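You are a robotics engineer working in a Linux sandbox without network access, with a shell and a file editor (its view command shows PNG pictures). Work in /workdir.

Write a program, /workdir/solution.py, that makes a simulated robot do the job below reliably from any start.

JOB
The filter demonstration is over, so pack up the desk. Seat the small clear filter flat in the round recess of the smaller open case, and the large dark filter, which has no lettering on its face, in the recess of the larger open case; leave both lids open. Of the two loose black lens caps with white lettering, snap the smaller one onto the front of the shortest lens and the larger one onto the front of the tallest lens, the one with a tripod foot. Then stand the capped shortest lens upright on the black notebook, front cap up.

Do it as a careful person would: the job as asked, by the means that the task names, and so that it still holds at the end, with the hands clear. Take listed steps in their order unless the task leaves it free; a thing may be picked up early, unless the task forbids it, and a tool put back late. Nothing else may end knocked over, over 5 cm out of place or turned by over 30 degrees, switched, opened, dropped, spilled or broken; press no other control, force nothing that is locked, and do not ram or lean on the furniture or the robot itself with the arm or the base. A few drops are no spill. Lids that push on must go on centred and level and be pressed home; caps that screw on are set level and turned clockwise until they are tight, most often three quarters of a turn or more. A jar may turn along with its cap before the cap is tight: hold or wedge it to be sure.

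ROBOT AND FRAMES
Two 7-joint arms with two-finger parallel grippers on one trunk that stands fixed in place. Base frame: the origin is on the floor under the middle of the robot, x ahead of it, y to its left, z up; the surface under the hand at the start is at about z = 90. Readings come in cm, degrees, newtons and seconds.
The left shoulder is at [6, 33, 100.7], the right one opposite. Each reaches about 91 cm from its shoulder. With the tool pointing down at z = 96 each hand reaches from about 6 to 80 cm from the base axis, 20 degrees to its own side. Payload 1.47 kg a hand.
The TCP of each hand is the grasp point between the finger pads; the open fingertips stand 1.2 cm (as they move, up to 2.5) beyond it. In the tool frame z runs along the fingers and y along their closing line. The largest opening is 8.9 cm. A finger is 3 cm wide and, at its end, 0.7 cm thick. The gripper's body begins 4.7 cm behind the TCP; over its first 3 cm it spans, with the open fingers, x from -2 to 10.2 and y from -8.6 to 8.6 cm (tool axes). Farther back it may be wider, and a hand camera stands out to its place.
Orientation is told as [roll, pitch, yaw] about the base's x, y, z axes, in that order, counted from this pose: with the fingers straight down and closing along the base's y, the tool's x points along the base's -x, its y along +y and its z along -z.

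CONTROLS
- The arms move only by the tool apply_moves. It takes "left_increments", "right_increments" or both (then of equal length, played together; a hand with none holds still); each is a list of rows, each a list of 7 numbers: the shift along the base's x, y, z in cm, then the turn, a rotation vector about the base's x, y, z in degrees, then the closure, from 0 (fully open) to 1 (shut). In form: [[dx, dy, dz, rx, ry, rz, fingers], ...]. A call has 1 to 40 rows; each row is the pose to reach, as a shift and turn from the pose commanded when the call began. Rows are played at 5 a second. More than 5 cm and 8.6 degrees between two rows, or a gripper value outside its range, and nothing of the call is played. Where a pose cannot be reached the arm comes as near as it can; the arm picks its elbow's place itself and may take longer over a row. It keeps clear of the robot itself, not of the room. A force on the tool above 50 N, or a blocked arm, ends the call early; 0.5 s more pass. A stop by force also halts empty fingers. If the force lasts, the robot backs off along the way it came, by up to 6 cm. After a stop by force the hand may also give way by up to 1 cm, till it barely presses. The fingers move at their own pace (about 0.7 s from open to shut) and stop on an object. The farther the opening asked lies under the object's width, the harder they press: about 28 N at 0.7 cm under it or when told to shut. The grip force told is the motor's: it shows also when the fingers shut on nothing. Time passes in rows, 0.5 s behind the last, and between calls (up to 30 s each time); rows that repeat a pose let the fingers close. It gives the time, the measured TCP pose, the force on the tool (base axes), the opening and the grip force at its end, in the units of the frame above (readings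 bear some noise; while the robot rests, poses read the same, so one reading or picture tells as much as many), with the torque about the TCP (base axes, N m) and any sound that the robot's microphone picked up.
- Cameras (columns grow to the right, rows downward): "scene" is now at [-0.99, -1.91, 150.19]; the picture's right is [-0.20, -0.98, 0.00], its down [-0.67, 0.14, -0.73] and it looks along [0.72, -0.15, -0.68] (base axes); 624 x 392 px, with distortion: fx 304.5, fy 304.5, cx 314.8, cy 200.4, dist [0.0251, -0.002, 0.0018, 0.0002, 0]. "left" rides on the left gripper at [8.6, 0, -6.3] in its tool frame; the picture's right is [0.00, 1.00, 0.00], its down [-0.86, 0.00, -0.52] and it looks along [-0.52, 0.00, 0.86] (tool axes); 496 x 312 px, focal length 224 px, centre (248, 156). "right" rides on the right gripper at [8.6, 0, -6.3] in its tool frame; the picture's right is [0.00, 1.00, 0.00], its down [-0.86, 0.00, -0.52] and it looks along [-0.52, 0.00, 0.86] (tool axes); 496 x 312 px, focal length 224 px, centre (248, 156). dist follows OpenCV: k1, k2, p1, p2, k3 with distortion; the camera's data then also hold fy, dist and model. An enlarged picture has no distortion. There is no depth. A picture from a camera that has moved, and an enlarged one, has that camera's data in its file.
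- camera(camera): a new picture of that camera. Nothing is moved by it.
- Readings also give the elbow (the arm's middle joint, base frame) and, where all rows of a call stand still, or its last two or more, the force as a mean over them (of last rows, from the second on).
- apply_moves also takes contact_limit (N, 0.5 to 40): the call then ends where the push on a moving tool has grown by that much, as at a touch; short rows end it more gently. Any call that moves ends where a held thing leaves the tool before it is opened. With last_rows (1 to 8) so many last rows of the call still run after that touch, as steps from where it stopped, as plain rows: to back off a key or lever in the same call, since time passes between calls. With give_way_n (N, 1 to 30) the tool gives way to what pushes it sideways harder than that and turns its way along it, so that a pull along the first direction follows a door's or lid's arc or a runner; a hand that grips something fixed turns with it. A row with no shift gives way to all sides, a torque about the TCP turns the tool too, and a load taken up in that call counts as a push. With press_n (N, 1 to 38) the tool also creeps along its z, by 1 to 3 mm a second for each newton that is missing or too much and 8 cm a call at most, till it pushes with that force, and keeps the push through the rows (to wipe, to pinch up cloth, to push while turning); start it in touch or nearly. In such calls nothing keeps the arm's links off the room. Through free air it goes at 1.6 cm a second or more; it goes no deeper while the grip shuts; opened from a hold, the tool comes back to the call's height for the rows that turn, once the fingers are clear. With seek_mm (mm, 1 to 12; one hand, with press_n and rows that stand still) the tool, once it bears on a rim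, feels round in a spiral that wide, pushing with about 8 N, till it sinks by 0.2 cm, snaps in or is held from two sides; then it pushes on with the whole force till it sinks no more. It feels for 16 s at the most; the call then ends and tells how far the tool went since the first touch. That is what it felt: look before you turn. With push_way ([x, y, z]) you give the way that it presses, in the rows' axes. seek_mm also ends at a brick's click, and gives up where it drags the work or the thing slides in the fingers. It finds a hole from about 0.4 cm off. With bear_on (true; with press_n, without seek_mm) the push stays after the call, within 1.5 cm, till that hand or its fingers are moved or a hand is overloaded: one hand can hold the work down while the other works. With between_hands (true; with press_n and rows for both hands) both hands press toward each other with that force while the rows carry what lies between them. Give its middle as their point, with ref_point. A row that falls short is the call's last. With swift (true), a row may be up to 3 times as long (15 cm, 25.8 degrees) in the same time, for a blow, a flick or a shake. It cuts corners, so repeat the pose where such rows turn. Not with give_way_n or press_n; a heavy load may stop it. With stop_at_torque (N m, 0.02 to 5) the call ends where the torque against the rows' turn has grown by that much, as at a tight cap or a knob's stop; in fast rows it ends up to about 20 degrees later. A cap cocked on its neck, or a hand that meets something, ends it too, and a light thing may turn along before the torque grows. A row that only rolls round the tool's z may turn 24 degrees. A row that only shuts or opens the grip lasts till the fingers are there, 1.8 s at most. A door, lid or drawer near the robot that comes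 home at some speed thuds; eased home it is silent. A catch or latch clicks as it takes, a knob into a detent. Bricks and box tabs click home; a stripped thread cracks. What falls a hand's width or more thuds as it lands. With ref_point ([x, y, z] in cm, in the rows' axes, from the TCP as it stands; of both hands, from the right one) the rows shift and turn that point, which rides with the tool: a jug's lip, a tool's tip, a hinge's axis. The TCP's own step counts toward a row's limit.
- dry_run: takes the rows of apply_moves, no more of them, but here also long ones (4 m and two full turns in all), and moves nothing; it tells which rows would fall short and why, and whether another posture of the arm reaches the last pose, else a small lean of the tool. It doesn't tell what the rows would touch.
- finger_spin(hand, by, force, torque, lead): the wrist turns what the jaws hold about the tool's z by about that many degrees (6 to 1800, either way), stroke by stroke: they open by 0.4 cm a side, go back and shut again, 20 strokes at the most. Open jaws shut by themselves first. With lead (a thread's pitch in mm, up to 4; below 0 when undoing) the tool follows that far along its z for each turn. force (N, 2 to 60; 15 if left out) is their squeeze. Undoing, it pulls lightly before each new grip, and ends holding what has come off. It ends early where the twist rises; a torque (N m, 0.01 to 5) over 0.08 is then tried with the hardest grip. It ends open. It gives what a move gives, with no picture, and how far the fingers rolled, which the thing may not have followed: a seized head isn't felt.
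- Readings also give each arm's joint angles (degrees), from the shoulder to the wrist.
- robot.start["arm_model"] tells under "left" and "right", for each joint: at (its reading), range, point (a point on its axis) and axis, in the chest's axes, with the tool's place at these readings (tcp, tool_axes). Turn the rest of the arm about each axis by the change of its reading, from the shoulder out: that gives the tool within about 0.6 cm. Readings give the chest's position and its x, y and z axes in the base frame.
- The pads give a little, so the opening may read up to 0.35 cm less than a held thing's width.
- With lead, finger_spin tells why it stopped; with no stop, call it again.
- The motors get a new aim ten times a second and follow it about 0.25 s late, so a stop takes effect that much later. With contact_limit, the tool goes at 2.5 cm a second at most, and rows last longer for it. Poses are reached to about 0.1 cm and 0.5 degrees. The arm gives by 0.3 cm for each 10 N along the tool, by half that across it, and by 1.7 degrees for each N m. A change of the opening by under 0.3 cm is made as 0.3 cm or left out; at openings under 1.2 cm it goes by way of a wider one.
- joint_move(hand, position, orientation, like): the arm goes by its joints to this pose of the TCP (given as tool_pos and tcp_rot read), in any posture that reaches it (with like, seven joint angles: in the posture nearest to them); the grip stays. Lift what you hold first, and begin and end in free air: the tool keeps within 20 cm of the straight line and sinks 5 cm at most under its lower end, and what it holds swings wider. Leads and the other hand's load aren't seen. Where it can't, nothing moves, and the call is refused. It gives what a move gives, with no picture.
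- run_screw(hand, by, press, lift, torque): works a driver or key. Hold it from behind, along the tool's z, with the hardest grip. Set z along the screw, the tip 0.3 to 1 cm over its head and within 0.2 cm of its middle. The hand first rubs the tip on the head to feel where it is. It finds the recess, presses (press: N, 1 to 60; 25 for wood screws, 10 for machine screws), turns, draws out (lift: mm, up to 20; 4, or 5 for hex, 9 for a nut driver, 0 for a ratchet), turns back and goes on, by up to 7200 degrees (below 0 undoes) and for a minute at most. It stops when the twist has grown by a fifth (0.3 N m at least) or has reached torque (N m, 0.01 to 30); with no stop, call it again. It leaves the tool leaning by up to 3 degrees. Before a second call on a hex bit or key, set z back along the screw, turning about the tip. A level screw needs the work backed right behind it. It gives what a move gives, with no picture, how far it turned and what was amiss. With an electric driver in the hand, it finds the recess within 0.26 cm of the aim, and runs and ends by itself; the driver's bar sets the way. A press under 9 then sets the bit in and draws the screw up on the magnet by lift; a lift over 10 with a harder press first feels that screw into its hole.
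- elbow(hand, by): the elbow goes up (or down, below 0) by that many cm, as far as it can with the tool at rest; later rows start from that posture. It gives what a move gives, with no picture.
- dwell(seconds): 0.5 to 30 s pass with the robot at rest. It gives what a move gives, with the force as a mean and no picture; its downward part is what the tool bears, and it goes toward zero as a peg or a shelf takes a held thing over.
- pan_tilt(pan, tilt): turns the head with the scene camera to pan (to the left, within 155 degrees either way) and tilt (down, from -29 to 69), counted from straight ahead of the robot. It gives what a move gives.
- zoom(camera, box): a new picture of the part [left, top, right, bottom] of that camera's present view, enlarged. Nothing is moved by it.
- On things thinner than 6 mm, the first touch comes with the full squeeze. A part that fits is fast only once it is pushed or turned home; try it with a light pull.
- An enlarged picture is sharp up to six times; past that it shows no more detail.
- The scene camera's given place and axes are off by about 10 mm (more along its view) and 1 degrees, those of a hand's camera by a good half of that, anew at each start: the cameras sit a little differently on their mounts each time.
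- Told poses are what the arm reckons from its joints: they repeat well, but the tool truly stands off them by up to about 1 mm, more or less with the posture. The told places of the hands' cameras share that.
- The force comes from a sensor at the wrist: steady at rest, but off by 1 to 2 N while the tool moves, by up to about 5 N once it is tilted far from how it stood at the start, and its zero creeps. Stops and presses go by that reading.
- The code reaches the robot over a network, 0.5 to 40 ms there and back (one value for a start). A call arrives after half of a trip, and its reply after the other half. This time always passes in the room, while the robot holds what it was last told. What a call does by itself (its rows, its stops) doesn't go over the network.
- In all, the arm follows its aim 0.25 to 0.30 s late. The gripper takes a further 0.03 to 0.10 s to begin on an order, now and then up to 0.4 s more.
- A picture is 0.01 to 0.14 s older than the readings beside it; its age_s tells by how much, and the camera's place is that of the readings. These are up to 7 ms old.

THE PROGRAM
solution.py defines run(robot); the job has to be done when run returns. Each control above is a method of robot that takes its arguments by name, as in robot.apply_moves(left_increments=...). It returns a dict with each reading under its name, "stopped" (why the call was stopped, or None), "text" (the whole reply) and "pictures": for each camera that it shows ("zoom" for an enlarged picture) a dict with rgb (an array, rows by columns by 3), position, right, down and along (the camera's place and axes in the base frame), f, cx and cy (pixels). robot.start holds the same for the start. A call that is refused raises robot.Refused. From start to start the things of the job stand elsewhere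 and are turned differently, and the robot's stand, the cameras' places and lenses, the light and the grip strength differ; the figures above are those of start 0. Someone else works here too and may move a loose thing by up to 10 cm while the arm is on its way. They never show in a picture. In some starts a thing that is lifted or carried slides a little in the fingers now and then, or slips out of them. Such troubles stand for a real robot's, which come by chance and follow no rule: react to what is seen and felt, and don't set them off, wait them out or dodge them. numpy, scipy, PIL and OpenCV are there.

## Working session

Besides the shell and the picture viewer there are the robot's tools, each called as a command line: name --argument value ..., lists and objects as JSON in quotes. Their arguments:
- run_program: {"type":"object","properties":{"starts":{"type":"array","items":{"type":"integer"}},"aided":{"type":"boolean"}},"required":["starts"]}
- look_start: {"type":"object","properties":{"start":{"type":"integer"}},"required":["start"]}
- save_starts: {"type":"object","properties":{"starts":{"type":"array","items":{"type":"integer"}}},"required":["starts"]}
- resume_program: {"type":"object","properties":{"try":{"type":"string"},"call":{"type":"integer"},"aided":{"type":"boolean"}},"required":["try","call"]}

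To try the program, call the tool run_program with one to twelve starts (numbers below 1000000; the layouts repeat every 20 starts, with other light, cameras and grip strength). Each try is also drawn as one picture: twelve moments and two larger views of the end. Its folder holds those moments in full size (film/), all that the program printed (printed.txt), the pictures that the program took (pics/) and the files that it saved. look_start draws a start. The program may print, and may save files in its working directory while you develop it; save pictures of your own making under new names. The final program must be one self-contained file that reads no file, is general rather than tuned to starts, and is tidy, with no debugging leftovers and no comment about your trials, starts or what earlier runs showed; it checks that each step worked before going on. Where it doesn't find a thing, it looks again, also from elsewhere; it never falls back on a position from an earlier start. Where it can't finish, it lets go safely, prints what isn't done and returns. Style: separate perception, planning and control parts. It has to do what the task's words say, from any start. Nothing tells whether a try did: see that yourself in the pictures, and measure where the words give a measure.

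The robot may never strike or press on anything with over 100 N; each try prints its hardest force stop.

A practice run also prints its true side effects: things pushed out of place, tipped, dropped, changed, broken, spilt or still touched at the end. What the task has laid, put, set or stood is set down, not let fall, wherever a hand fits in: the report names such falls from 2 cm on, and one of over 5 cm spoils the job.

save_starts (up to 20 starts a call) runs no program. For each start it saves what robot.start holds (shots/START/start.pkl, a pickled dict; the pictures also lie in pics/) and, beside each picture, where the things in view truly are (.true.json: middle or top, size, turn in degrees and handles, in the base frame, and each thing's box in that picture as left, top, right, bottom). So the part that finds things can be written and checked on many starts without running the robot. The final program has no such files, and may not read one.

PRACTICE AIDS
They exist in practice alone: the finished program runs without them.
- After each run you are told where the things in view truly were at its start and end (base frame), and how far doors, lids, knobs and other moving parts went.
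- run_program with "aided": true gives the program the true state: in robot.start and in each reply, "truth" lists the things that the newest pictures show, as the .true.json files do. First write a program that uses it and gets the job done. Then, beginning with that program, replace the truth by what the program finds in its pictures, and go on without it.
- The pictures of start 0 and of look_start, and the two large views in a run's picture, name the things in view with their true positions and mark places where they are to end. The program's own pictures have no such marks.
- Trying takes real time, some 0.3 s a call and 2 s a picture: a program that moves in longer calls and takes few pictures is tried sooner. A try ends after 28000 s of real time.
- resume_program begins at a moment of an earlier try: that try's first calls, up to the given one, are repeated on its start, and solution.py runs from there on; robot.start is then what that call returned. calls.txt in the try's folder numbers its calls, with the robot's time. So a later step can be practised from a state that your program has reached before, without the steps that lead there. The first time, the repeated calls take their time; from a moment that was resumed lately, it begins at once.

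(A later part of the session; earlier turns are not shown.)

```bash
cd /workdir; cat src/a_head.py src/b1_views.py
```

```text
"""Pack up the desk after a filter demonstration.

Seats both filters in their open cases, snaps both front caps on and stands the capped short
lens on the notebook.  Lengths are in cm, angles in degrees, forces in N, all in the base frame.

Parts: geometry, perception (pictures -> poses), planning (poses -> clear paths),
control (paths -> robot calls) and the job, which checks each step before it takes the next.
"""
from dataclasses import dataclass, field, replace
from itertools import islice, product

import cv2
import numpy as np
from scipy.ndimage import gaussian_filter1d, maximum_filter
from scipy.optimize import least_squares
from scipy.spatial.transform import Rotation

# ======================================================================================
# Geometry
# ======================================================================================

UP = np.array([0.0, 0.0, 1.0])
TOOL_DOWN = np.diag([-1.0, 1.0, -1.0])
FULL_GAP = 8.9


def norm(v):
    return float(np.linalg.norm(v))


def unit(v):
    return np.asarray(v, float) / norm(v)


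def heading(degrees):
    return np.array([np.cos(np.radians(degrees)), np.sin(np.radians(degrees)), 0.0])


def bearing(v):
    return float(np.degrees(np.arctan2(v[1], v[0])))


def wrapped(degrees, period=360.0):
    return (degrees + period / 2) % period - period / 2


def flat(v):
    return np.array([v[0], v[1], 0.0])


def skew(v):
    return np.array([[0, -v[2], v[1]], [v[2], 0, -v[0]], [-v[1], v[0], 0]])


def about(axis, degrees):
    k, a = skew(axis), np.radians(degrees)
    return np.eye(3) + np.sin(a) * k + (1 - np.cos(a)) * k @ k


def leaning(up):
    """The shortest turn that takes the vertical to the direction up."""
    k = skew([-up[1], up[0], 0.0])
    return np.eye(3) + k + k @ k / (1 + up[2])


def tilt_of(up):
    return float(np.degrees(np.arccos(np.clip(up[2], -1, 1))))


def tip_reach(gap):
    """How far the fingertips stand beyond the TCP; their linkage swings on 5.5 cm arms."""
    return float(np.sqrt(5.5 ** 2 - (gap / 2 - 0.9) ** 2) - 2.97)


@dataclass(frozen=True)
class Pose:
    """A tool pose.  The yaw is not wrapped, so it also tells the way round; up is minus the tool's z."""
    at: np.ndarray
    yaw: float
    up: np.ndarray = field(default_factory=UP.copy)

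    @property
    def axes(self):
        return leaning(self.up) @ about(UP, self.yaw) @ TOOL_DOWN

    def raised(self, height):
        return replace(self, at=self.at + height * self.up)

    def shifted(self, by):
        return replace(self, at=self.at + by)

    def at_height(self, z):
        return replace(self, at=np.array([self.at[0], self.at[1], z]))

    def towards(self, other, share):
        return Pose(self.at + share * (other.at - self.at), self.yaw + share * (other.yaw - self.yaw),
                    unit(self.up + share * (other.up - self.up)))


def between(start, waypoints, step=4.0, turn=7.5):
    """Evenly spaced poses from start (left out) through the waypoints."""
    poses = []
    for goal in waypoints:
        swing = abs(goal.yaw - start.yaw) + np.degrees(norm(goal.up - start.up))
        count = int(np.ceil(max(norm(goal.at - start.at) / step, swing / turn, 1e-6)))
        poses += [start.towards(goal, k / count) for k in range(1, count + 1)]
        start = goal
    return poses

# ======================================================================================
# Perception: pictures
# ======================================================================================

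class Mount:
    """How a camera truly sits against its told place: a shift (cm) and a turn (rad) in its own axes."""

    def __init__(self):
        self.error = np.zeros(6)


class View:
    """A picture without distortion, and its camera."""

    def __init__(self, picture, mount):
        self.rgb = np.asarray(picture["rgb"], np.float32)
        self.size = self.rgb.shape[1::-1]
        self.f, self.centre = float(picture["f"]), np.array([picture["cx"], picture["cy"]], float) - 0.5
        self.told_at = np.array(picture["position"], float)
        u, _, v = np.linalg.svd(np.array([picture["right"], picture["down"], picture["along"]], float).T)
        self.told_axes, self.mount = u @ v, mount
        self.covered = np.zeros(self.rgb.shape[:2], np.uint8)

    def frame(self, error=None):
        error = self.mount.error if error is None else error
        return self.told_at + self.told_axes @ error[:3], self.told_axes @ Rotation.from_rotvec(error[3:]).as_matrix()

    @property
    def at(self):
        return self.frame()[0]

    def depth(self, points):
        at, axes = self.frame()
        return (points - at) @ axes[:, 2]

    def project(self, points):
        at, axes = self.frame()
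        local = (points - at) @ axes
        return self.centre + self.f * local[..., :2] / np.maximum(local[..., 2:], 0.5)

    def shows(self, points):
        return bool((np.abs(self.project(points) - self.centre) < self.centre).all())

    def rays(self, pixels, error=None):
        at, axes = self.frame(error)
        return at, np.concatenate([(pixels - self.centre) / self.f, np.ones_like(pixels[..., :1])], -1) @ axes.T

    def on_plane(self, pixels, z):
        at, rays = self.rays(np.asarray(pixels, float))
        return at + rays * ((z - at[2]) / rays[..., 2:])

    def sample(self, image, pixels, outside=np.nan):
        """Values of an image (of this picture's size) at pixels given as an array [..., n, 2]."""
        grid = np.clip(pixels, -9, 9999).reshape(-1, pixels.shape[-2], 2).astype(np.float32)
        values = [cv2.remap(image, part, None, cv2.INTER_LINEAR, borderMode=cv2.BORDER_CONSTANT,
                            borderValue=(outside,) * 4) for part in np.array_split(grid, len(grid) // 30000 + 1)]
        return np.concatenate(values).reshape(pixels.shape[:-1] + image.shape[2:])

    def hull_mask(self, point_sets):
        """The pixels that the convex hulls of some sets of points take up."""
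        mask = np.zeros(self.rgb.shape[:2], np.uint8)
        for points in point_sets:
            points = points[self.depth(points) > 0.5]
            if len(points) > 2:
                pixels = np.clip(self.project(points) * 8, -1e5, 1e5).astype(np.int32)
                cv2.fillConvexPoly(mask, cv2.convexHull(pixels), 1, shift=3)
        return mask

    def cover(self, point_sets):
        """Marks what is hidden behind the robot or another body."""
        self.covered |= self.hull_mask(point_sets)


def ball_hulls(balls):
    ring = heading_ring(8)
    sphere = np.vstack([ring, ring[:, ::-1], ring[:, [0, 2, 1]]])
    return [ball[:3] + 1.1 * ball[3] * sphere for ball in balls]


def finger_hulls(pose, gap):
    """What the fingers hide, as sets of points."""
    tip = tip_reach(gap)
    return [pose.at + np.array([(x, side * y, z) for x in (-1.75, 1.75) for y in (gap / 2 - 0.2, gap / 2 + thick)
                                for z in (tip - back, tip - 5)]) @ pose.axes.T
            for side in (-1, 1) for thick, back in ((0.95, -0.2), (1.7, 0.8))]


# ======================================================================================
# Perception: fitting round bodies to their outlines
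# ======================================================================================

class Shape:
    """A body of revolution, from (height, radius) pairs.  A hollow one is a light patch seen through a dark wall.

    A low one is hugged by its shadow, from which only the wood's colour tells it."""

    def __init__(self, profile, hollow=False):
        self.corners, self.hollow = np.array(profile, float), hollow
        self.profile = np.vstack([np.linspace(a, b, int(abs(b[0] - a[0]) / 0.3) + 2)
                                  for a, b in zip(self.corners, self.corners[1:])])
        self.height, self.radius = self.corners[:, 0].max(), self.corners[:, 1].max()
        self.low = self.height < 1 and not hollow

    def circles(self, at, up=UP, grown=0.0):
        around = heading_ring(72) @ leaning(up).T
        return [at + z * up + (r + grown) * around for z, r in self.corners]

    def hulls(self, at, up=UP, grown=0.0):
        circles = self.circles(at, up, grown)
        return [np.vstack(pair) for pair in zip(circles, circles[1:])]

    def mask(self, view, at, up=UP):
        if self.hollow:
            return np.minimum.reduce([view.hull_mask([circle]) for circle in self.circles(at, up)])
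        return view.hull_mask(self.hulls(at, up))

    def miss(self, origin, rays, at, up):
        """How far each ray passes outside the outline."""
        axes = leaning(up)
        origin, rays = (origin - at) @ axes, rays @ axes
        along = (self.profile[:, 0] - origin[2]) / rays[:, 2:]
        beyond = np.hypot(origin[0] + along * rays[:, :1], origin[1] + along * rays[:, 1:2]) - self.profile[:, 1]
        return beyond.max(1) if self.hollow else beyond.min(1)


def heading_ring(count):
    angles = np.linspace(0, 2 * np.pi, count, endpoint=False)
    return np.column_stack([np.cos(angles), np.sin(angles), np.zeros(count)])


EDGE_POINTS, EDGE_FLOOR, EDGE_STEP = 160, 70.0, 0.15
WARMTH, WARMTH_FLOOR = 3.0, 15.0


def trace(view, shape, at, up, reach):
    """Edge pixels within reach (cm) of a body's expected outline, and the number of places that were in view."""
    contours, _ = cv2.findContours(shape.mask(view, at, up), cv2.RETR_EXTERNAL, cv2.CHAIN_APPROX_NONE)
    line = max(contours, key=len)[:, 0].astype(float) if contours else np.empty((0, 2))
    if len(line) < 30:
        return np.empty((0, 2)), 0
    line = gaussian_filter1d(line, max(1.5, len(line) / 200), axis=0, mode="wrap")
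    along = np.roll(line, -1, 0) - np.roll(line, 1, 0)
    picked = np.linspace(0, len(line), EDGE_POINTS, endpoint=False).astype(int)
    line, along = line[picked], along[picked] / np.linalg.norm(along[picked], axis=1, keepdims=True)
    lighter = along[:, ::-1] * ([1, -1] if shape.hollow else [-1, 1])

    span = max(1.5, reach * view.f / view.depth(at + shape.height * up))
    offsets = np.arange(-np.ceil(span) - 3, np.ceil(span) + 3.1, 0.5)
    pixels = line[:, None] + offsets[:, None] * lighter[:, None]
    colours = np.where(view.covered[..., None] > 0, np.nan, view.rgb).astype(np.float32)
    strips = np.mean([view.sample(colours, pixels + side * along[:, None]) for side in (-1, 0, 1)], 0)
    seen = ~np.isnan(strips).any((1, 2))
    if not seen.any():
        return np.empty((0, 2)), 0
    line, lighter = line[seen], lighter[seen]
    red, green, blue = np.moveaxis(gaussian_filter1d(strips[seen], 1.0, axis=1), -1, 0)
    light, warmth = (red + green) / 2, np.maximum(red - blue, 0) * shape.low
    level = np.log(light + EDGE_FLOOR) + WARMTH * warmth / (red + blue + WARMTH_FLOOR)

    rows = np.arange(len(line))[:, None]
    rise = (level[:, 6:] - level[:, :-6])[:, 3:-3]
    best = (rise * (1 - 0.3 * (offsets[6:-6] / offsets[-7]) ** 2)).argmax(1)
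    near = best[:, None] + 6 + np.arange(-4, 5)
    slope = np.maximum(np.gradient(light + 2 * warmth, axis=1)[rows, near], 0) ** 2
    found = (slope * offsets[near]).sum(1) / (slope.sum(1) + 1e-9)
    sharp = rise[rows[:, 0], best] > EDGE_STEP
    return (line + found[:, None] * lighter)[sharp], int(seen.sum())


@dataclass(frozen=True)
class Fit:
    """A round body's pose, the share of its outline in view, and the least share of that in any view that fits."""
    at: np.ndarray
    up: np.ndarray
    seen: float = 0.0
    support: float = 0.0


def fit(shape, views, at, up=UP, height=0.02, tilt=0.05, reaches=(0.6, 0.3, 0.12, 0.08), mount=None):
    """Fits a body to its outlines.  Its height and tilt may be off by about so much; a given mount is fitted too."""
    prior = np.r_[at, up[:2], np.zeros(6 if mount else 0)]
    spread = np.r_[9, 9, height, [np.radians(tilt)] * 2, [0.6] * 3, [0.012] * 3][:len(prior)]
    state = np.r_[at, up[:2], mount.error if mount else []]

    def pose(x):
        return x[:3], np.r_[x[3:5], np.sqrt(max(0.1, 1 - x[3:5] @ x[3:5]))]

    def misses(x):
        return np.concatenate([shape.miss(*view.rays(edge, x[5:] if mount else None), *pose(x))
                               for view, (edge, _) in zip(views, traces)])

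    for reach in reaches:
        traces = [trace(view, shape, *pose(state), reach) for view in views]
        if sum(len(edge) for edge, _ in traces) < 20:
            return Fit(at, up)
        for scale in (reach / 2, reach / 4, reach / 6, reach / 6):
            miss = misses(state)
            slopes = np.column_stack([(misses(state + 1e-4 * step) - miss) / 1e-4 for step in np.eye(len(state))])
            weighted = slopes.T / (1 + (miss / scale) ** 2) / max(0.07, reach / 2) ** 2
            state = state - np.linalg.solve(weighted @ slopes + np.diag(spread ** -2),
                                            weighted @ miss + (state - prior) / spread ** 2)
        if mount:
            mount.error = state[5:]
    seen = np.array([count for _, count in traces])
    close = np.split(np.abs(misses(state)) < max(0.06, reaches[-1] / 2), np.cumsum([len(e) for e, _ in traces])[:-1])
    support = min((part.sum() / count for part, count in zip(close, seen) if count > 20), default=0.0)
    return Fit(*pose(state), seen.mean() / EDGE_POINTS, support)
```

```bash
cd /workdir; cat src/b2_things.py
```

```text
# ======================================================================================
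# Perception: the things of the job, and finding them in a picture
# ======================================================================================

@dataclass(eq=False)
class Thing:
    """A thing and its place: the middle of its underside (of a case: of the recess's floor).

    The yaw points to a case's lid, to a lens's tripod foot or along the notebook.  The doubt is how far the
    place may be off, slid how far the robot has pushed the thing, and the host what it has been put on.
    A fallen thing has slipped out of the fingers and may lie on anything.
    """
    name: str
    kind: str
    shape: Shape
    half: tuple = (0.0, 0.0)
    at: np.ndarray = None
    up: np.ndarray = field(default_factory=UP.copy)
    yaw: float = 0.0
    doubt: float = np.inf
    slid: np.ndarray = field(default_factory=lambda: np.zeros(3))
    held: bool = False
    lost: bool = False
    fallen: bool = False
    host: "Thing" = None

    @property
    def found(self):
        return self.at is not None and not self.lost

    @property
    def rest_height(self):
        return RECESS_FLOOR if self.kind == "case" else 0.0

    @property
    def width(self):
        return 2 * self.shape.radius

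    @property
    def top(self):
        return self.at + self.shape.height * self.up

    def offset(self, x, y, z=0.0):
        return self.at + about(UP, self.yaw) @ [x, y, z]

    def box(self, x, y, z):
        return np.array([self.offset(*corner) for corner in product(x, y, z)])

    def hulls(self, grown=0.0):
        """What it hides in a picture, as sets of points."""
        a, b = np.add(self.half, grown)
        if self.kind in ("case", "book"):
            return [self.box((-a, a), (-b, b), (0, self.shape.height))]
        hulls = self.shape.hulls(self.at, self.up, grown)
        if self.shape is TALL_LENS:
            hulls += [self.box((0, 7.8), (-1.1, 1.1), (6.2, 7.9)), self.box((7.1, 7.9), (-1.7, 1.7), (6.2, 14.1))]
        return hulls


RECESS_FLOOR, CASE_WALL = 0.32, 0.38
CAP_SKIRT, CAP_HEIGHT = 0.28, 0.45
SHORT_LENS = Shape([(0, 3.17), (1.4, 3.2), (2.7, 3.5), (4.3, 3.62), (4.3, 3.68), (5.5, 3.67), (5.5, 3.48), (6.0, 3.48),
                    (6.0, 3.2), (6.3, 3.2)])
MIDDLE_LENS = Shape([(0, 3.2), (1.4, 3.3), (4, 4.1), (12.5, 4.2)])
TALL_LENS = Shape([(0, 3.12), (1.4, 3.3), (3.5, 3.5), (4, 3.78), (6, 3.8), (6.5, 4.16), (15, 4.22), (18, 4.3),
                   (21, 4.33), (21, 4.21), (22.2, 4.21)])


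def filter_shape(radius, height):
    return Shape([(0, radius - 0.09), (0.2, radius - 0.09), (0.2, radius), (height, radius)])


def cap_shape(radius):
    return Shape([(0, radius - 0.21), (CAP_SKIRT, radius - 0.21), (CAP_SKIRT, radius), (0.63, radius),
                  (0.73, radius - 0.08)])


def recess_shape(radius):
    return Shape([(0, radius), (0.25, radius)], hollow=True)


def desk_things():
    """The things, in the order in which they are best told from one another."""
    return [Thing("notebook", "book", Shape([(0, 13), (1.3, 13)]), half=(10.5, 7.75)),
            Thing("tall lens", "lens", TALL_LENS),
            Thing("spare lens", "lens", MIDDLE_LENS),
            Thing("large case", "case", recess_shape(4.04), half=(4.85, 4.5)),
            Thing("small case", "case", recess_shape(3.09), half=(3.9, 3.55)),
            Thing("short lens", "lens", SHORT_LENS),
            Thing("large cap", "cap", cap_shape(3.96)),
            Thing("dark filter", "dark filter", filter_shape(3.935, 0.72)),
            Thing("small cap", "cap", cap_shape(3.01)),
            Thing("clear filter", "clear filter", filter_shape(2.99, 0.67))]


def ramp(values, zero, one):
    return np.clip((values - zero) / (one - zero), 0, 1)


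def mean_seen(values, least=0.5):
    """The mean over the last axis of what is not NaN; NaN where too little is left."""
    seen = np.isfinite(values).sum(-1)
    return np.where(seen >= max(1, least * values.shape[-1]), np.nansum(values, -1) / np.maximum(seen, 1), np.nan)


class Search:
    """Scores places on the desk for each kind of thing, by how dark, white or wooden a picture is around them."""

    def __init__(self, view, desk_height):
        self.view, self.desk_height = view, desk_height
        red, green, blue = np.moveaxis(cv2.GaussianBlur(view.rgb, (0, 0), 0.6), -1, 0)
        wood = (red - blue > 0.17 * (red + blue)) & (green > 0.7 * red) & (red > 50) & (view.covered == 0)
        self.desk = np.zeros(red.shape, np.uint8)
        self.maps = {name: np.full(red.shape, np.nan, np.float32) for name in ("light", "dark", "white", "wood")}
        if wood.mean() < 0.03:
            return
        wood &= red > 0.5 * np.median(red[wood])
        _, patches, sizes, _ = cv2.connectedComponentsWithStats(cv2.erode(np.uint8(wood), np.ones((3, 3))))
        large = np.flatnonzero(sizes[1:, -1] > 0.1 * sizes[1:, -1].max(initial=0)) + 1
        if len(large):
            cv2.fillConvexPoly(self.desk, cv2.convexHull(cv2.findNonZero(np.uint8(np.isin(patches, large)))), 1)
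        nearby = [cv2.resize(cv2.GaussianBlur(cv2.resize(np.float32(part), (62, 39), interpolation=cv2.INTER_AREA),
                                              (0, 0), 3), view.size) for part in (red * wood, wood)]
        level = red * (nearby[1] + 0.01) / (nearby[0] + 0.01 * np.median(red[wood]))
        bluish = (blue + 4) / (red + 8) / np.median(blue[wood] / red[wood])
        grey = ramp(bluish, 1.3, 1.65)
        dark = np.maximum(ramp(level, 0.45, 0.3), grey * ramp(level, 0.65, 0.5))
        white = grey * ramp(level, 0.5, 0.65)
        wall = ramp(bluish, 2.8, 3.4) * (self.desk == 0)
        hidden = np.where(view.covered > 0, np.nan, 0)
        maps = dict(light=np.log(red + green + 20), dark=dark * (1 - wall), white=white, wood=1 - dark - white)
        self.maps = {name: np.float32(values + hidden) for name, values in maps.items()}
        self.maps["light"][self.desk == 0] = self.maps["wood"][self.desk == 0] = np.nan

    def leave_out(self, thing, grown=0.2):
        """What a known thing takes up in the picture no longer counts for or against any other."""
        taken = self.view.hull_mask(thing.hulls(grown)) > 0
        for values in self.maps.values():
            values[taken] = np.nan

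    def read(self, name, points):
        if not len(points):
            return np.zeros(points.shape[:-1])
        return self.view.sample(self.maps[name], self.view.project(points))

    def places(self, step, near=None, within=None):
        """A grid of the places on the desk that are in the picture."""
        middle, within = (np.array([45.0, 0.0]), 90.0) if within is None else (near, within)
        ticks = np.arange(-within, within + step / 2, step)
        x, y = np.meshgrid(middle[0] + ticks, middle[1] + ticks)
        grid = np.stack([x, y, np.full_like(x, self.desk_height)], -1)
        inside = (self.view.sample(self.desk, self.view.project(grid), 0) > 0) & (self.view.depth(grid) > 3)
        return grid[inside & (np.hypot(x - middle[0], y - middle[1]) <= within)]

    def ring(self, name, places, radius, z, count=24):
        return self.read(name, places[:, None] + radius * heading_ring(count) + z * UP)

    def step_across(self, lighter, darker):
        return mean_seen(np.clip((np.minimum.reduce(lighter) - np.minimum.reduce(darker)) / 0.6, -0.5, 1), 0.45)

    def score_disc(self, thing, places):
        r = thing.shape.radius
        outside = np.maximum(*(self.ring("light", places, r + 0.55, z) for z in (0.0, 0.8)))
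        edge = self.step_across([outside], [self.ring("light", places, r - 0.45, 0.4)])
        face = np.hstack([self.ring("wood", places, share * r, 0.4, 12) for share in (0.45, 0.75)])
        return edge * (1 - mean_seen(face))

    def score_hoop(self, thing, places):
        r = thing.shape.radius
        edge = self.step_across([self.ring("light", places, r + gap, 0.35) for gap in (-1.2, 0.8)],
                                [self.ring("light", places, r + gap, 0.35) for gap in (-0.35, -0.1, 0.1)])
        return edge if thing.fallen else edge * np.sqrt(mean_seen(self.ring("wood", places, r + 1.0, 0.2), 0.3))

    def score_case(self, thing, places):
        r = thing.shape.radius
        edge = self.step_across([self.ring("light", places, r - 0.55, 0.4)],
                                [self.ring("light", places, r + gap, 0.5) for gap in (0.05, 0.3)])
        corners = np.sort(np.nan_to_num(self.ring("dark", places, 1.25 * r, 0.4), nan=0.5))[:, -6:].mean(1)
        return edge * (1 - mean_seen(self.ring("wood", places, 0.6 * r, 0.4))) * corners

    def score_lens(self, thing, places):
        """The inside of the expected silhouette should be dark, and wood should lie all round it."""
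        view, shape = self.view, thing.shape
        away = places - view.at
        away[:, 2] = 0
        away /= np.linalg.norm(away, axis=1, keepdims=True) + 1e-9
        sideways = np.cross(UP, away)

        def read(name, grown):
            heights = np.linspace(0.12, 0.88, 6) * shape.height
            spots = [(side, z) for z in heights for side in (-90, 90)]
            spots += [(a, shape.height - 0.5) for a in range(-75, 76, 25)] + [(a, 0.5) for a in range(120, 241, 30)]
            angle, z = np.radians([a for a, _ in spots])[:, None], np.array([z for _, z in spots])
            points = places[:, None] + z[:, None] * UP + (np.interp(z, *shape.corners.T)[:, None] + grown) * (
                np.cos(angle) * away[:, None] + np.sin(angle) * sideways[:, None])
            values = self.read(name, points)
            if grown > 0:
                for height, radius in shape.corners[[len(shape.corners) // 2, -1]]:
                    level = view.at + (points - view.at) * ((self.desk_height + height - view.at[2])
                                                            / (points[..., 2:] - view.at[2]))
                    values[np.linalg.norm((level - places[:, None])[..., :2], axis=-1) < radius + 0.3] = np.nan
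            return values

        inside = mean_seen(np.hstack([read("dark", -0.8), read("dark", -2.2)]), 0.7)
        return ramp(inside, 0.4, 1) * ramp(mean_seen(read("wood", 0.9), 0.3), 0.3, 1)

    def score_book(self, thing, places, yaw, shown=0.6):
        def read(name, grown, z):
            (a, b), ticks = np.add(thing.half, grown), np.linspace(-0.85, 0.85, 6)
            spots = [spot for t in ticks for side in (-1, 1) for spot in ((a * t, b * side, z), (a * side, b * t, z))]
            return mean_seen(self.read(name, places[:, None] + np.array(spots) @ about(UP, yaw).T), shown)

        return (1 - read("wood", -0.7, 0.7)) * (1 - read("wood", -4.0, 1.3)) * read("wood", 1.2, 0.7)

    def candidates(self, thing, near=None, within=None):
        """The best few places for a thing, as (score, place, yaw), best first."""
        places = self.places(dict(book=1.5, lens=0.8).get(thing.kind, 0.4), near, within)
        if thing.kind == "clear filter":
            rings = [self.ring("light", places, radius, 0.35, 12) for radius in (1.7, 2.85, 4.0)]
            places = places[self.step_across(rings[::2], rings[1:2]) > 0.1]
        else:
            places = places[mean_seen(self.ring("wood", places, 1.8, 0.4, 6), 0.3) < 0.45]
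        yaws = np.arange(0, 180, 7.5) if thing.kind == "book" else [0.0]
        scores = np.array([self.score(thing, places, yaw) for yaw in yaws]).reshape(len(yaws), -1)
        found = []
        while len(found) < 4 and scores.max(initial=0) > 0.2:
            turn, place = np.unravel_index(scores.argmax(), scores.shape)
            found.append(self.sharpen(thing, places[place], yaws[turn]))
            scores[:, np.linalg.norm(places - places[place], axis=1) < thing.shape.radius] = 0
        return sorted(found, key=lambda candidate: -candidate[0])

    def score(self, thing, places, yaw):
        if thing.kind == "book":
            return np.nan_to_num(self.score_book(thing, places, yaw))
        method = {"lens": self.score_lens, "case": self.score_case, "clear filter": self.score_hoop}
        return np.nan_to_num(method.get(thing.kind, self.score_disc)(thing, places))

    def sharpen(self, thing, place, yaw):
        """The middle of the plateau of scores around a candidate."""
        ticks = np.linspace(-1, 1, 9) * dict(book=1.6, lens=1.0).get(thing.kind, 0.5)
        places = place + np.array([(x, y, 0) for x in ticks for y in ticks])
        yaws = yaw + (np.linspace(-6, 6, 7) if thing.kind == "book" else np.zeros(1))
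        scores = np.array([self.score(thing, places, turn) for turn in yaws])
        weights = np.maximum(scores - 0.95 * scores.max(), 0) + 1e-12
        weights /= weights.sum()
        return float(scores.max()), weights.sum(0) @ places + thing.rest_height * UP, float(weights.sum(1) @ yaws)

    def lid_direction(self, case):
        """The dark tray has four corners, and the lid beside it bears a white label."""
        (a, b), yaws = case.half, np.arange(0, 360, 2.0)
        turns = np.array([about(UP, yaw) for yaw in yaws])

        def read(name, spots):
            points = case.at + np.einsum("tij,pj->tpi", turns, spots)
            return np.nan_to_num(self.read(name, points), nan=0.4).mean(1)

        corners = [(x * (a - back), y * (b - side), 0.1) for x in (-1, 1) for y in (-1, 1)
                   for back, side in ((0.7, 0.7), (0.7, 1.3), (1.3, 0.7))]
        label = [(x * a, y * b, 0.3) for x in (1.3, 1.8, 2.3, 2.8) for y in (-0.7, -0.3, 0.1)]
        clear = [(x * a, y * b, 0.3) for x in (1.3, 2.0, 2.8) for y in (-1.15, 0.55)]
        scores = read("dark", corners) + read("white", label) - 0.5 * read("white", clear)
        return float(yaws[gaussian_filter1d(scores, 1.5, mode="wrap").argmax()])

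    def foot_direction(self, lens):
        """The direction of a lens's tripod foot and how well it shows (0 to 1)."""
        yaws = np.arange(0, 360, 3.0)
        barrel = self.view.hull_mask(lens.shape.hulls(lens.at, UP, 0.4)) > 0
        dark = np.where(barrel, np.nan, self.maps["dark"]).astype(np.float32)
        foot = [(7.5, y, z) for y in (-1.1, 0, 1.1) for z in (7, 9, 11, 13)]
        foot += [(x, y, 7.1) for x in (5, 5.8, 6.6) for y in (-0.5, 0.5)]
        points = lens.at + np.einsum("tij,pj->tpi", np.array([about(UP, yaw) for yaw in yaws]), foot)
        values = self.view.sample(dark, self.view.project(points))
        scores = gaussian_filter1d(np.nan_to_num(2 * values - 1).mean(1), 1.0, mode="wrap")
        return float(yaws[scores.argmax()]), float(scores.max())


def lettering(view, disc):
    """How much a light line of text stands out across the middle of a dark disc."""
    ticks = np.arange(-1, 1.001, 0.025)
    x, y = np.meshgrid(ticks, ticks)
    face = 0.75 * disc.shape.radius * np.stack([x, y, 0 * x], -1) @ leaning(disc.up).T
    light = view.sample(np.log(view.rgb.sum(-1) + 30), view.project(disc.top + face))
    light = cv2.GaussianBlur(np.nan_to_num(light, nan=9.0), (0, 0), 1.0)
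    stands_out = cv2.morphologyEx(light, cv2.MORPH_TOPHAT, cv2.getStructuringElement(cv2.MORPH_ELLIPSE, (17, 17)))
    best = 0.0
    for angle in np.radians(np.arange(0, 180, 10)):
        along, across = x * np.cos(angle) + y * np.sin(angle), y * np.cos(angle) - x * np.sin(angle)
        band = [stands_out[(abs(across) < 0.2) & (abs(along - part) < 0.12)].mean() for part in (-0.4, -0.2, 0.2, 0.4)]
        beside = stands_out[(abs(abs(across) - 0.6) < 0.1) & (abs(along) < 0.6)].mean()
        best = max(best, float(min(band) - beside))
    return best


class Desk:
    """What is known of the things on the desk."""
    FARTHEST_MOVE = 15.0
    PARTLY_SEEN = 3.5
    LETTERING = 0.06

    def __init__(self):
        self.height, self.felt, self.things, self.search, self.seen = 90.0, False, desk_things(), None, []

    def __getitem__(self, name):
        return next(thing for thing in self.things if thing.name == name)

    def present(self, *without):
        return [t for t in self.things if t.at is not None and not t.held and all(t.name != o.name for o in without)]

    def standing(self, *without):
        return [t for t in self.present(*without) if not t.host]

    def set_height(self, height):
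        note("desk height", height)
        for thing in self.present():
            thing.at = thing.at + (height - self.height) * UP
        self.height, self.felt = height, True

    def filled(self, thing):
        return any(other.host is thing for other in self.things)

    def take_in(self, view, doubt):
        """Confirms known things in a wide picture, then looks in what is left for the unknown and the moved."""
        search, open_questions, self.seen = Search(view, self.height), [], []
        for thing in self.things:
            if thing.fallen and thing.shape.low and self.seek_fallen(thing, view, doubt):
                search.leave_out(thing)
        for thing in self.things:
            if thing.held or thing in self.seen or (thing.host and thing.kind != "lens"):
                continue
            if thing.host or (thing.kind == "case" and self.filled(thing)):
                search.leave_out(thing)
            elif thing.at is None or not self.seek(search, thing, doubt, min(thing.doubt + doubt + 0.8, 5.0), 0.45):
                open_questions.append(thing)
        for thing in open_questions:
            least = 0.6 if thing.kind == "book" or thing.shape is TALL_LENS else 0.7
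            if not self.seek(search, thing, doubt, self.FARTHEST_MOVE if thing.found else None, least) and thing.found:
                search.leave_out(thing, min(thing.doubt + doubt, 1.0))
        self.search = search

    def seek_fallen(self, thing, view, doubt):
        """Looks for a cap or filter near where it fell, also on the cases and the notebook."""
        search = Search(view, self.height)
        for other in self.present(thing):
            if other.kind not in ("case", "book"):
                search.leave_out(other)
        return self.seek(search, thing, doubt, self.FARTHEST_MOVE if thing.lost else thing.doubt + 2.0, 0.5)

    def seek(self, search, thing, doubt, within, least):
        """Looks for a thing near its place, or anywhere; tells whether it is there."""
        view = search.view
        for score, at, yaw in search.candidates(thing, thing.at, within):
            guess = replace(thing, at=at, up=UP, yaw=yaw if thing.kind == "book" else thing.yaw)
            if score < least or not self.looks_right(view, guess, least):
                continue
            if not view.shows(np.vstack(guess.hulls())):
                doubt = max(doubt, self.PARTLY_SEEN)
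            moved = not thing.found or norm(flat(guess.at - thing.at)) > thing.doubt + doubt + 0.8
            if moved or doubt <= thing.doubt:
                thing.at, thing.up, thing.yaw, thing.doubt = guess.at, UP, guess.yaw, doubt
                if thing.kind == "case":
                    thing.yaw = search.lid_direction(thing)
            if thing.shape is TALL_LENS:
                yaw, shown = search.foot_direction(guess)
                if shown > 0.25 and (moved or doubt <= thing.doubt):
                    thing.yaw = yaw
            search.leave_out(replace(guess, yaw=thing.yaw))
            self.seen.append(thing)
            thing.lost = False
            note("seen", thing.name, round(score, 2), guess.at.round(2), round(thing.yaw), "MOVED" * moved, level=1 - moved)
            return True
        return False

    def looks_right(self, view, guess, least):
        """Checks a round thing's outline and lettering, and moves the guess onto the outline."""
        if guess.kind == "book":
            return True
        found = fit(guess.shape, [view], guess.at, height=0.5, reaches=(0.9, 0.5, 0.3))
        if found.seen < 0.45 or found.support < least - (0.25 if guess.kind == "lens" else 0.1):
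            return False
        if guess.kind in ("cap", "dark filter"):
            if (lettering(view, replace(guess, at=found.at)) > self.LETTERING) != (guess.kind == "cap"):
                return False
        lift = guess.shape.height * UP
        guess.at = view.on_plane(view.project(found.at + lift), guess.top[2]) - lift
        return True

    def lies_flat(self, thing):
        return thing.at[2] - self.height - thing.rest_height < 0.17

    def recognise(self, thing, view, settle=True):
        """Whether a close picture shows a thing about where it should be; if so, it is put where it shows."""
        freedom = (0.1, 0.05) if thing.kind == "lens" and settle and not thing.fallen else (0.5, 4.0)
        found = fit(thing.shape, [view], thing.at, thing.up, *freedom, (min(thing.doubt, 1.5) + 0.6, 0.6, 0.3, 0.15))
        note("recognise", thing.name, found.at.round(2), round(found.support, 2), round(found.seen, 2), level=1)
        if found.support < 0.5 or found.seen < 0.4:
            return False
        if settle:
            thing.at, thing.up, thing.doubt = found.at, found.up, min(thing.doubt, 0.5)
        return True

    def fix_mount(self, thing, views, mount):
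        """Fits a camera's mount to its pictures of one thing, but for its place along the tool."""
        found = fit(thing.shape, views, thing.at, UP, 0.02, 5.0 if thing.kind == "case" else 0.05,
                    (1.4, 0.9, 0.5, 0.3, 0.12, 0.08), mount)
        note("mount", mount.error.round(3), thing, found)
        if found.support < 0.6:
            mount.error = np.zeros(6)
            return False
        thing.at, thing.up, thing.doubt = found.at, found.up, 0.4
        return True

    def fix_mount_height(self, thing, views, mount):
        """Fits a camera's place along the tool to its pictures of a thing that lies flat."""
        found = fit(thing.shape, views, thing.at, UP, 1.0, reaches=(0.9, 0.5, 0.3, 0.12, 0.08))
        note("mount height", thing, found)
        if found.support > 0.5:
            mount.error[:3] += (self.height + thing.rest_height - found.at[2]) * UP @ views[0].told_axes
        return found.support > 0.5

    def fix_pose(self, thing, views):
        """Fits place, height and tilt to close pictures from several sides."""
        found = max((fit(thing.shape, views, thing.at, thing.up, 0.5, 5.0, (first, first / 2, 0.12, 0.08))
                     for first in (0.6, 0.3)), key=lambda result: result.support)
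        level = fit(thing.shape, views, flat(found.at) + (self.height + thing.rest_height) * UP)
        note("measured", thing, found, level)
        if tilt_of(found.up) < 7 if thing.kind == "lens" else self.lies_flat(replace(thing, at=found.at)):
            found = level
        if found.support < (0.4 if thing.fallen else 0.5):
            return False
        thing.at, thing.up, thing.doubt = found.at, found.up, 0.1
        return True

    def fix_place(self, thing, view):
        """Sharpens a measured thing's place by one more picture, unless it is no longer there."""
        found = fit(thing.shape, [view], thing.at, thing.up, reaches=(0.4, 0.15, 0.08))
        note("confirmed", thing, found)
        if found.support < 0.5 or found.seen < 0.4 or norm(found.at - thing.at) > 0.4:
            return False
        thing.at = found.at
        return True

    def still_there(self, book, view):
        """Whether the part of the notebook that a picture shows is where it was."""
        score = Search(view, self.height).score_book(book, book.at[None], book.yaw, 0.2)[0]
        note("notebook there", score)
        return not score < 0.6

    def cluttered(self, points):
        """For each point, how far the last wide picture shows something unknown there, or no desk (0 to 1)."""
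        pixels = self.search.view.project(points[None])
        dark = np.nan_to_num(self.search.view.sample(self.search.maps["dark"], pixels))
        return np.maximum(dark, self.search.view.sample(self.search.desk, pixels, 1) == 0)[0]
```

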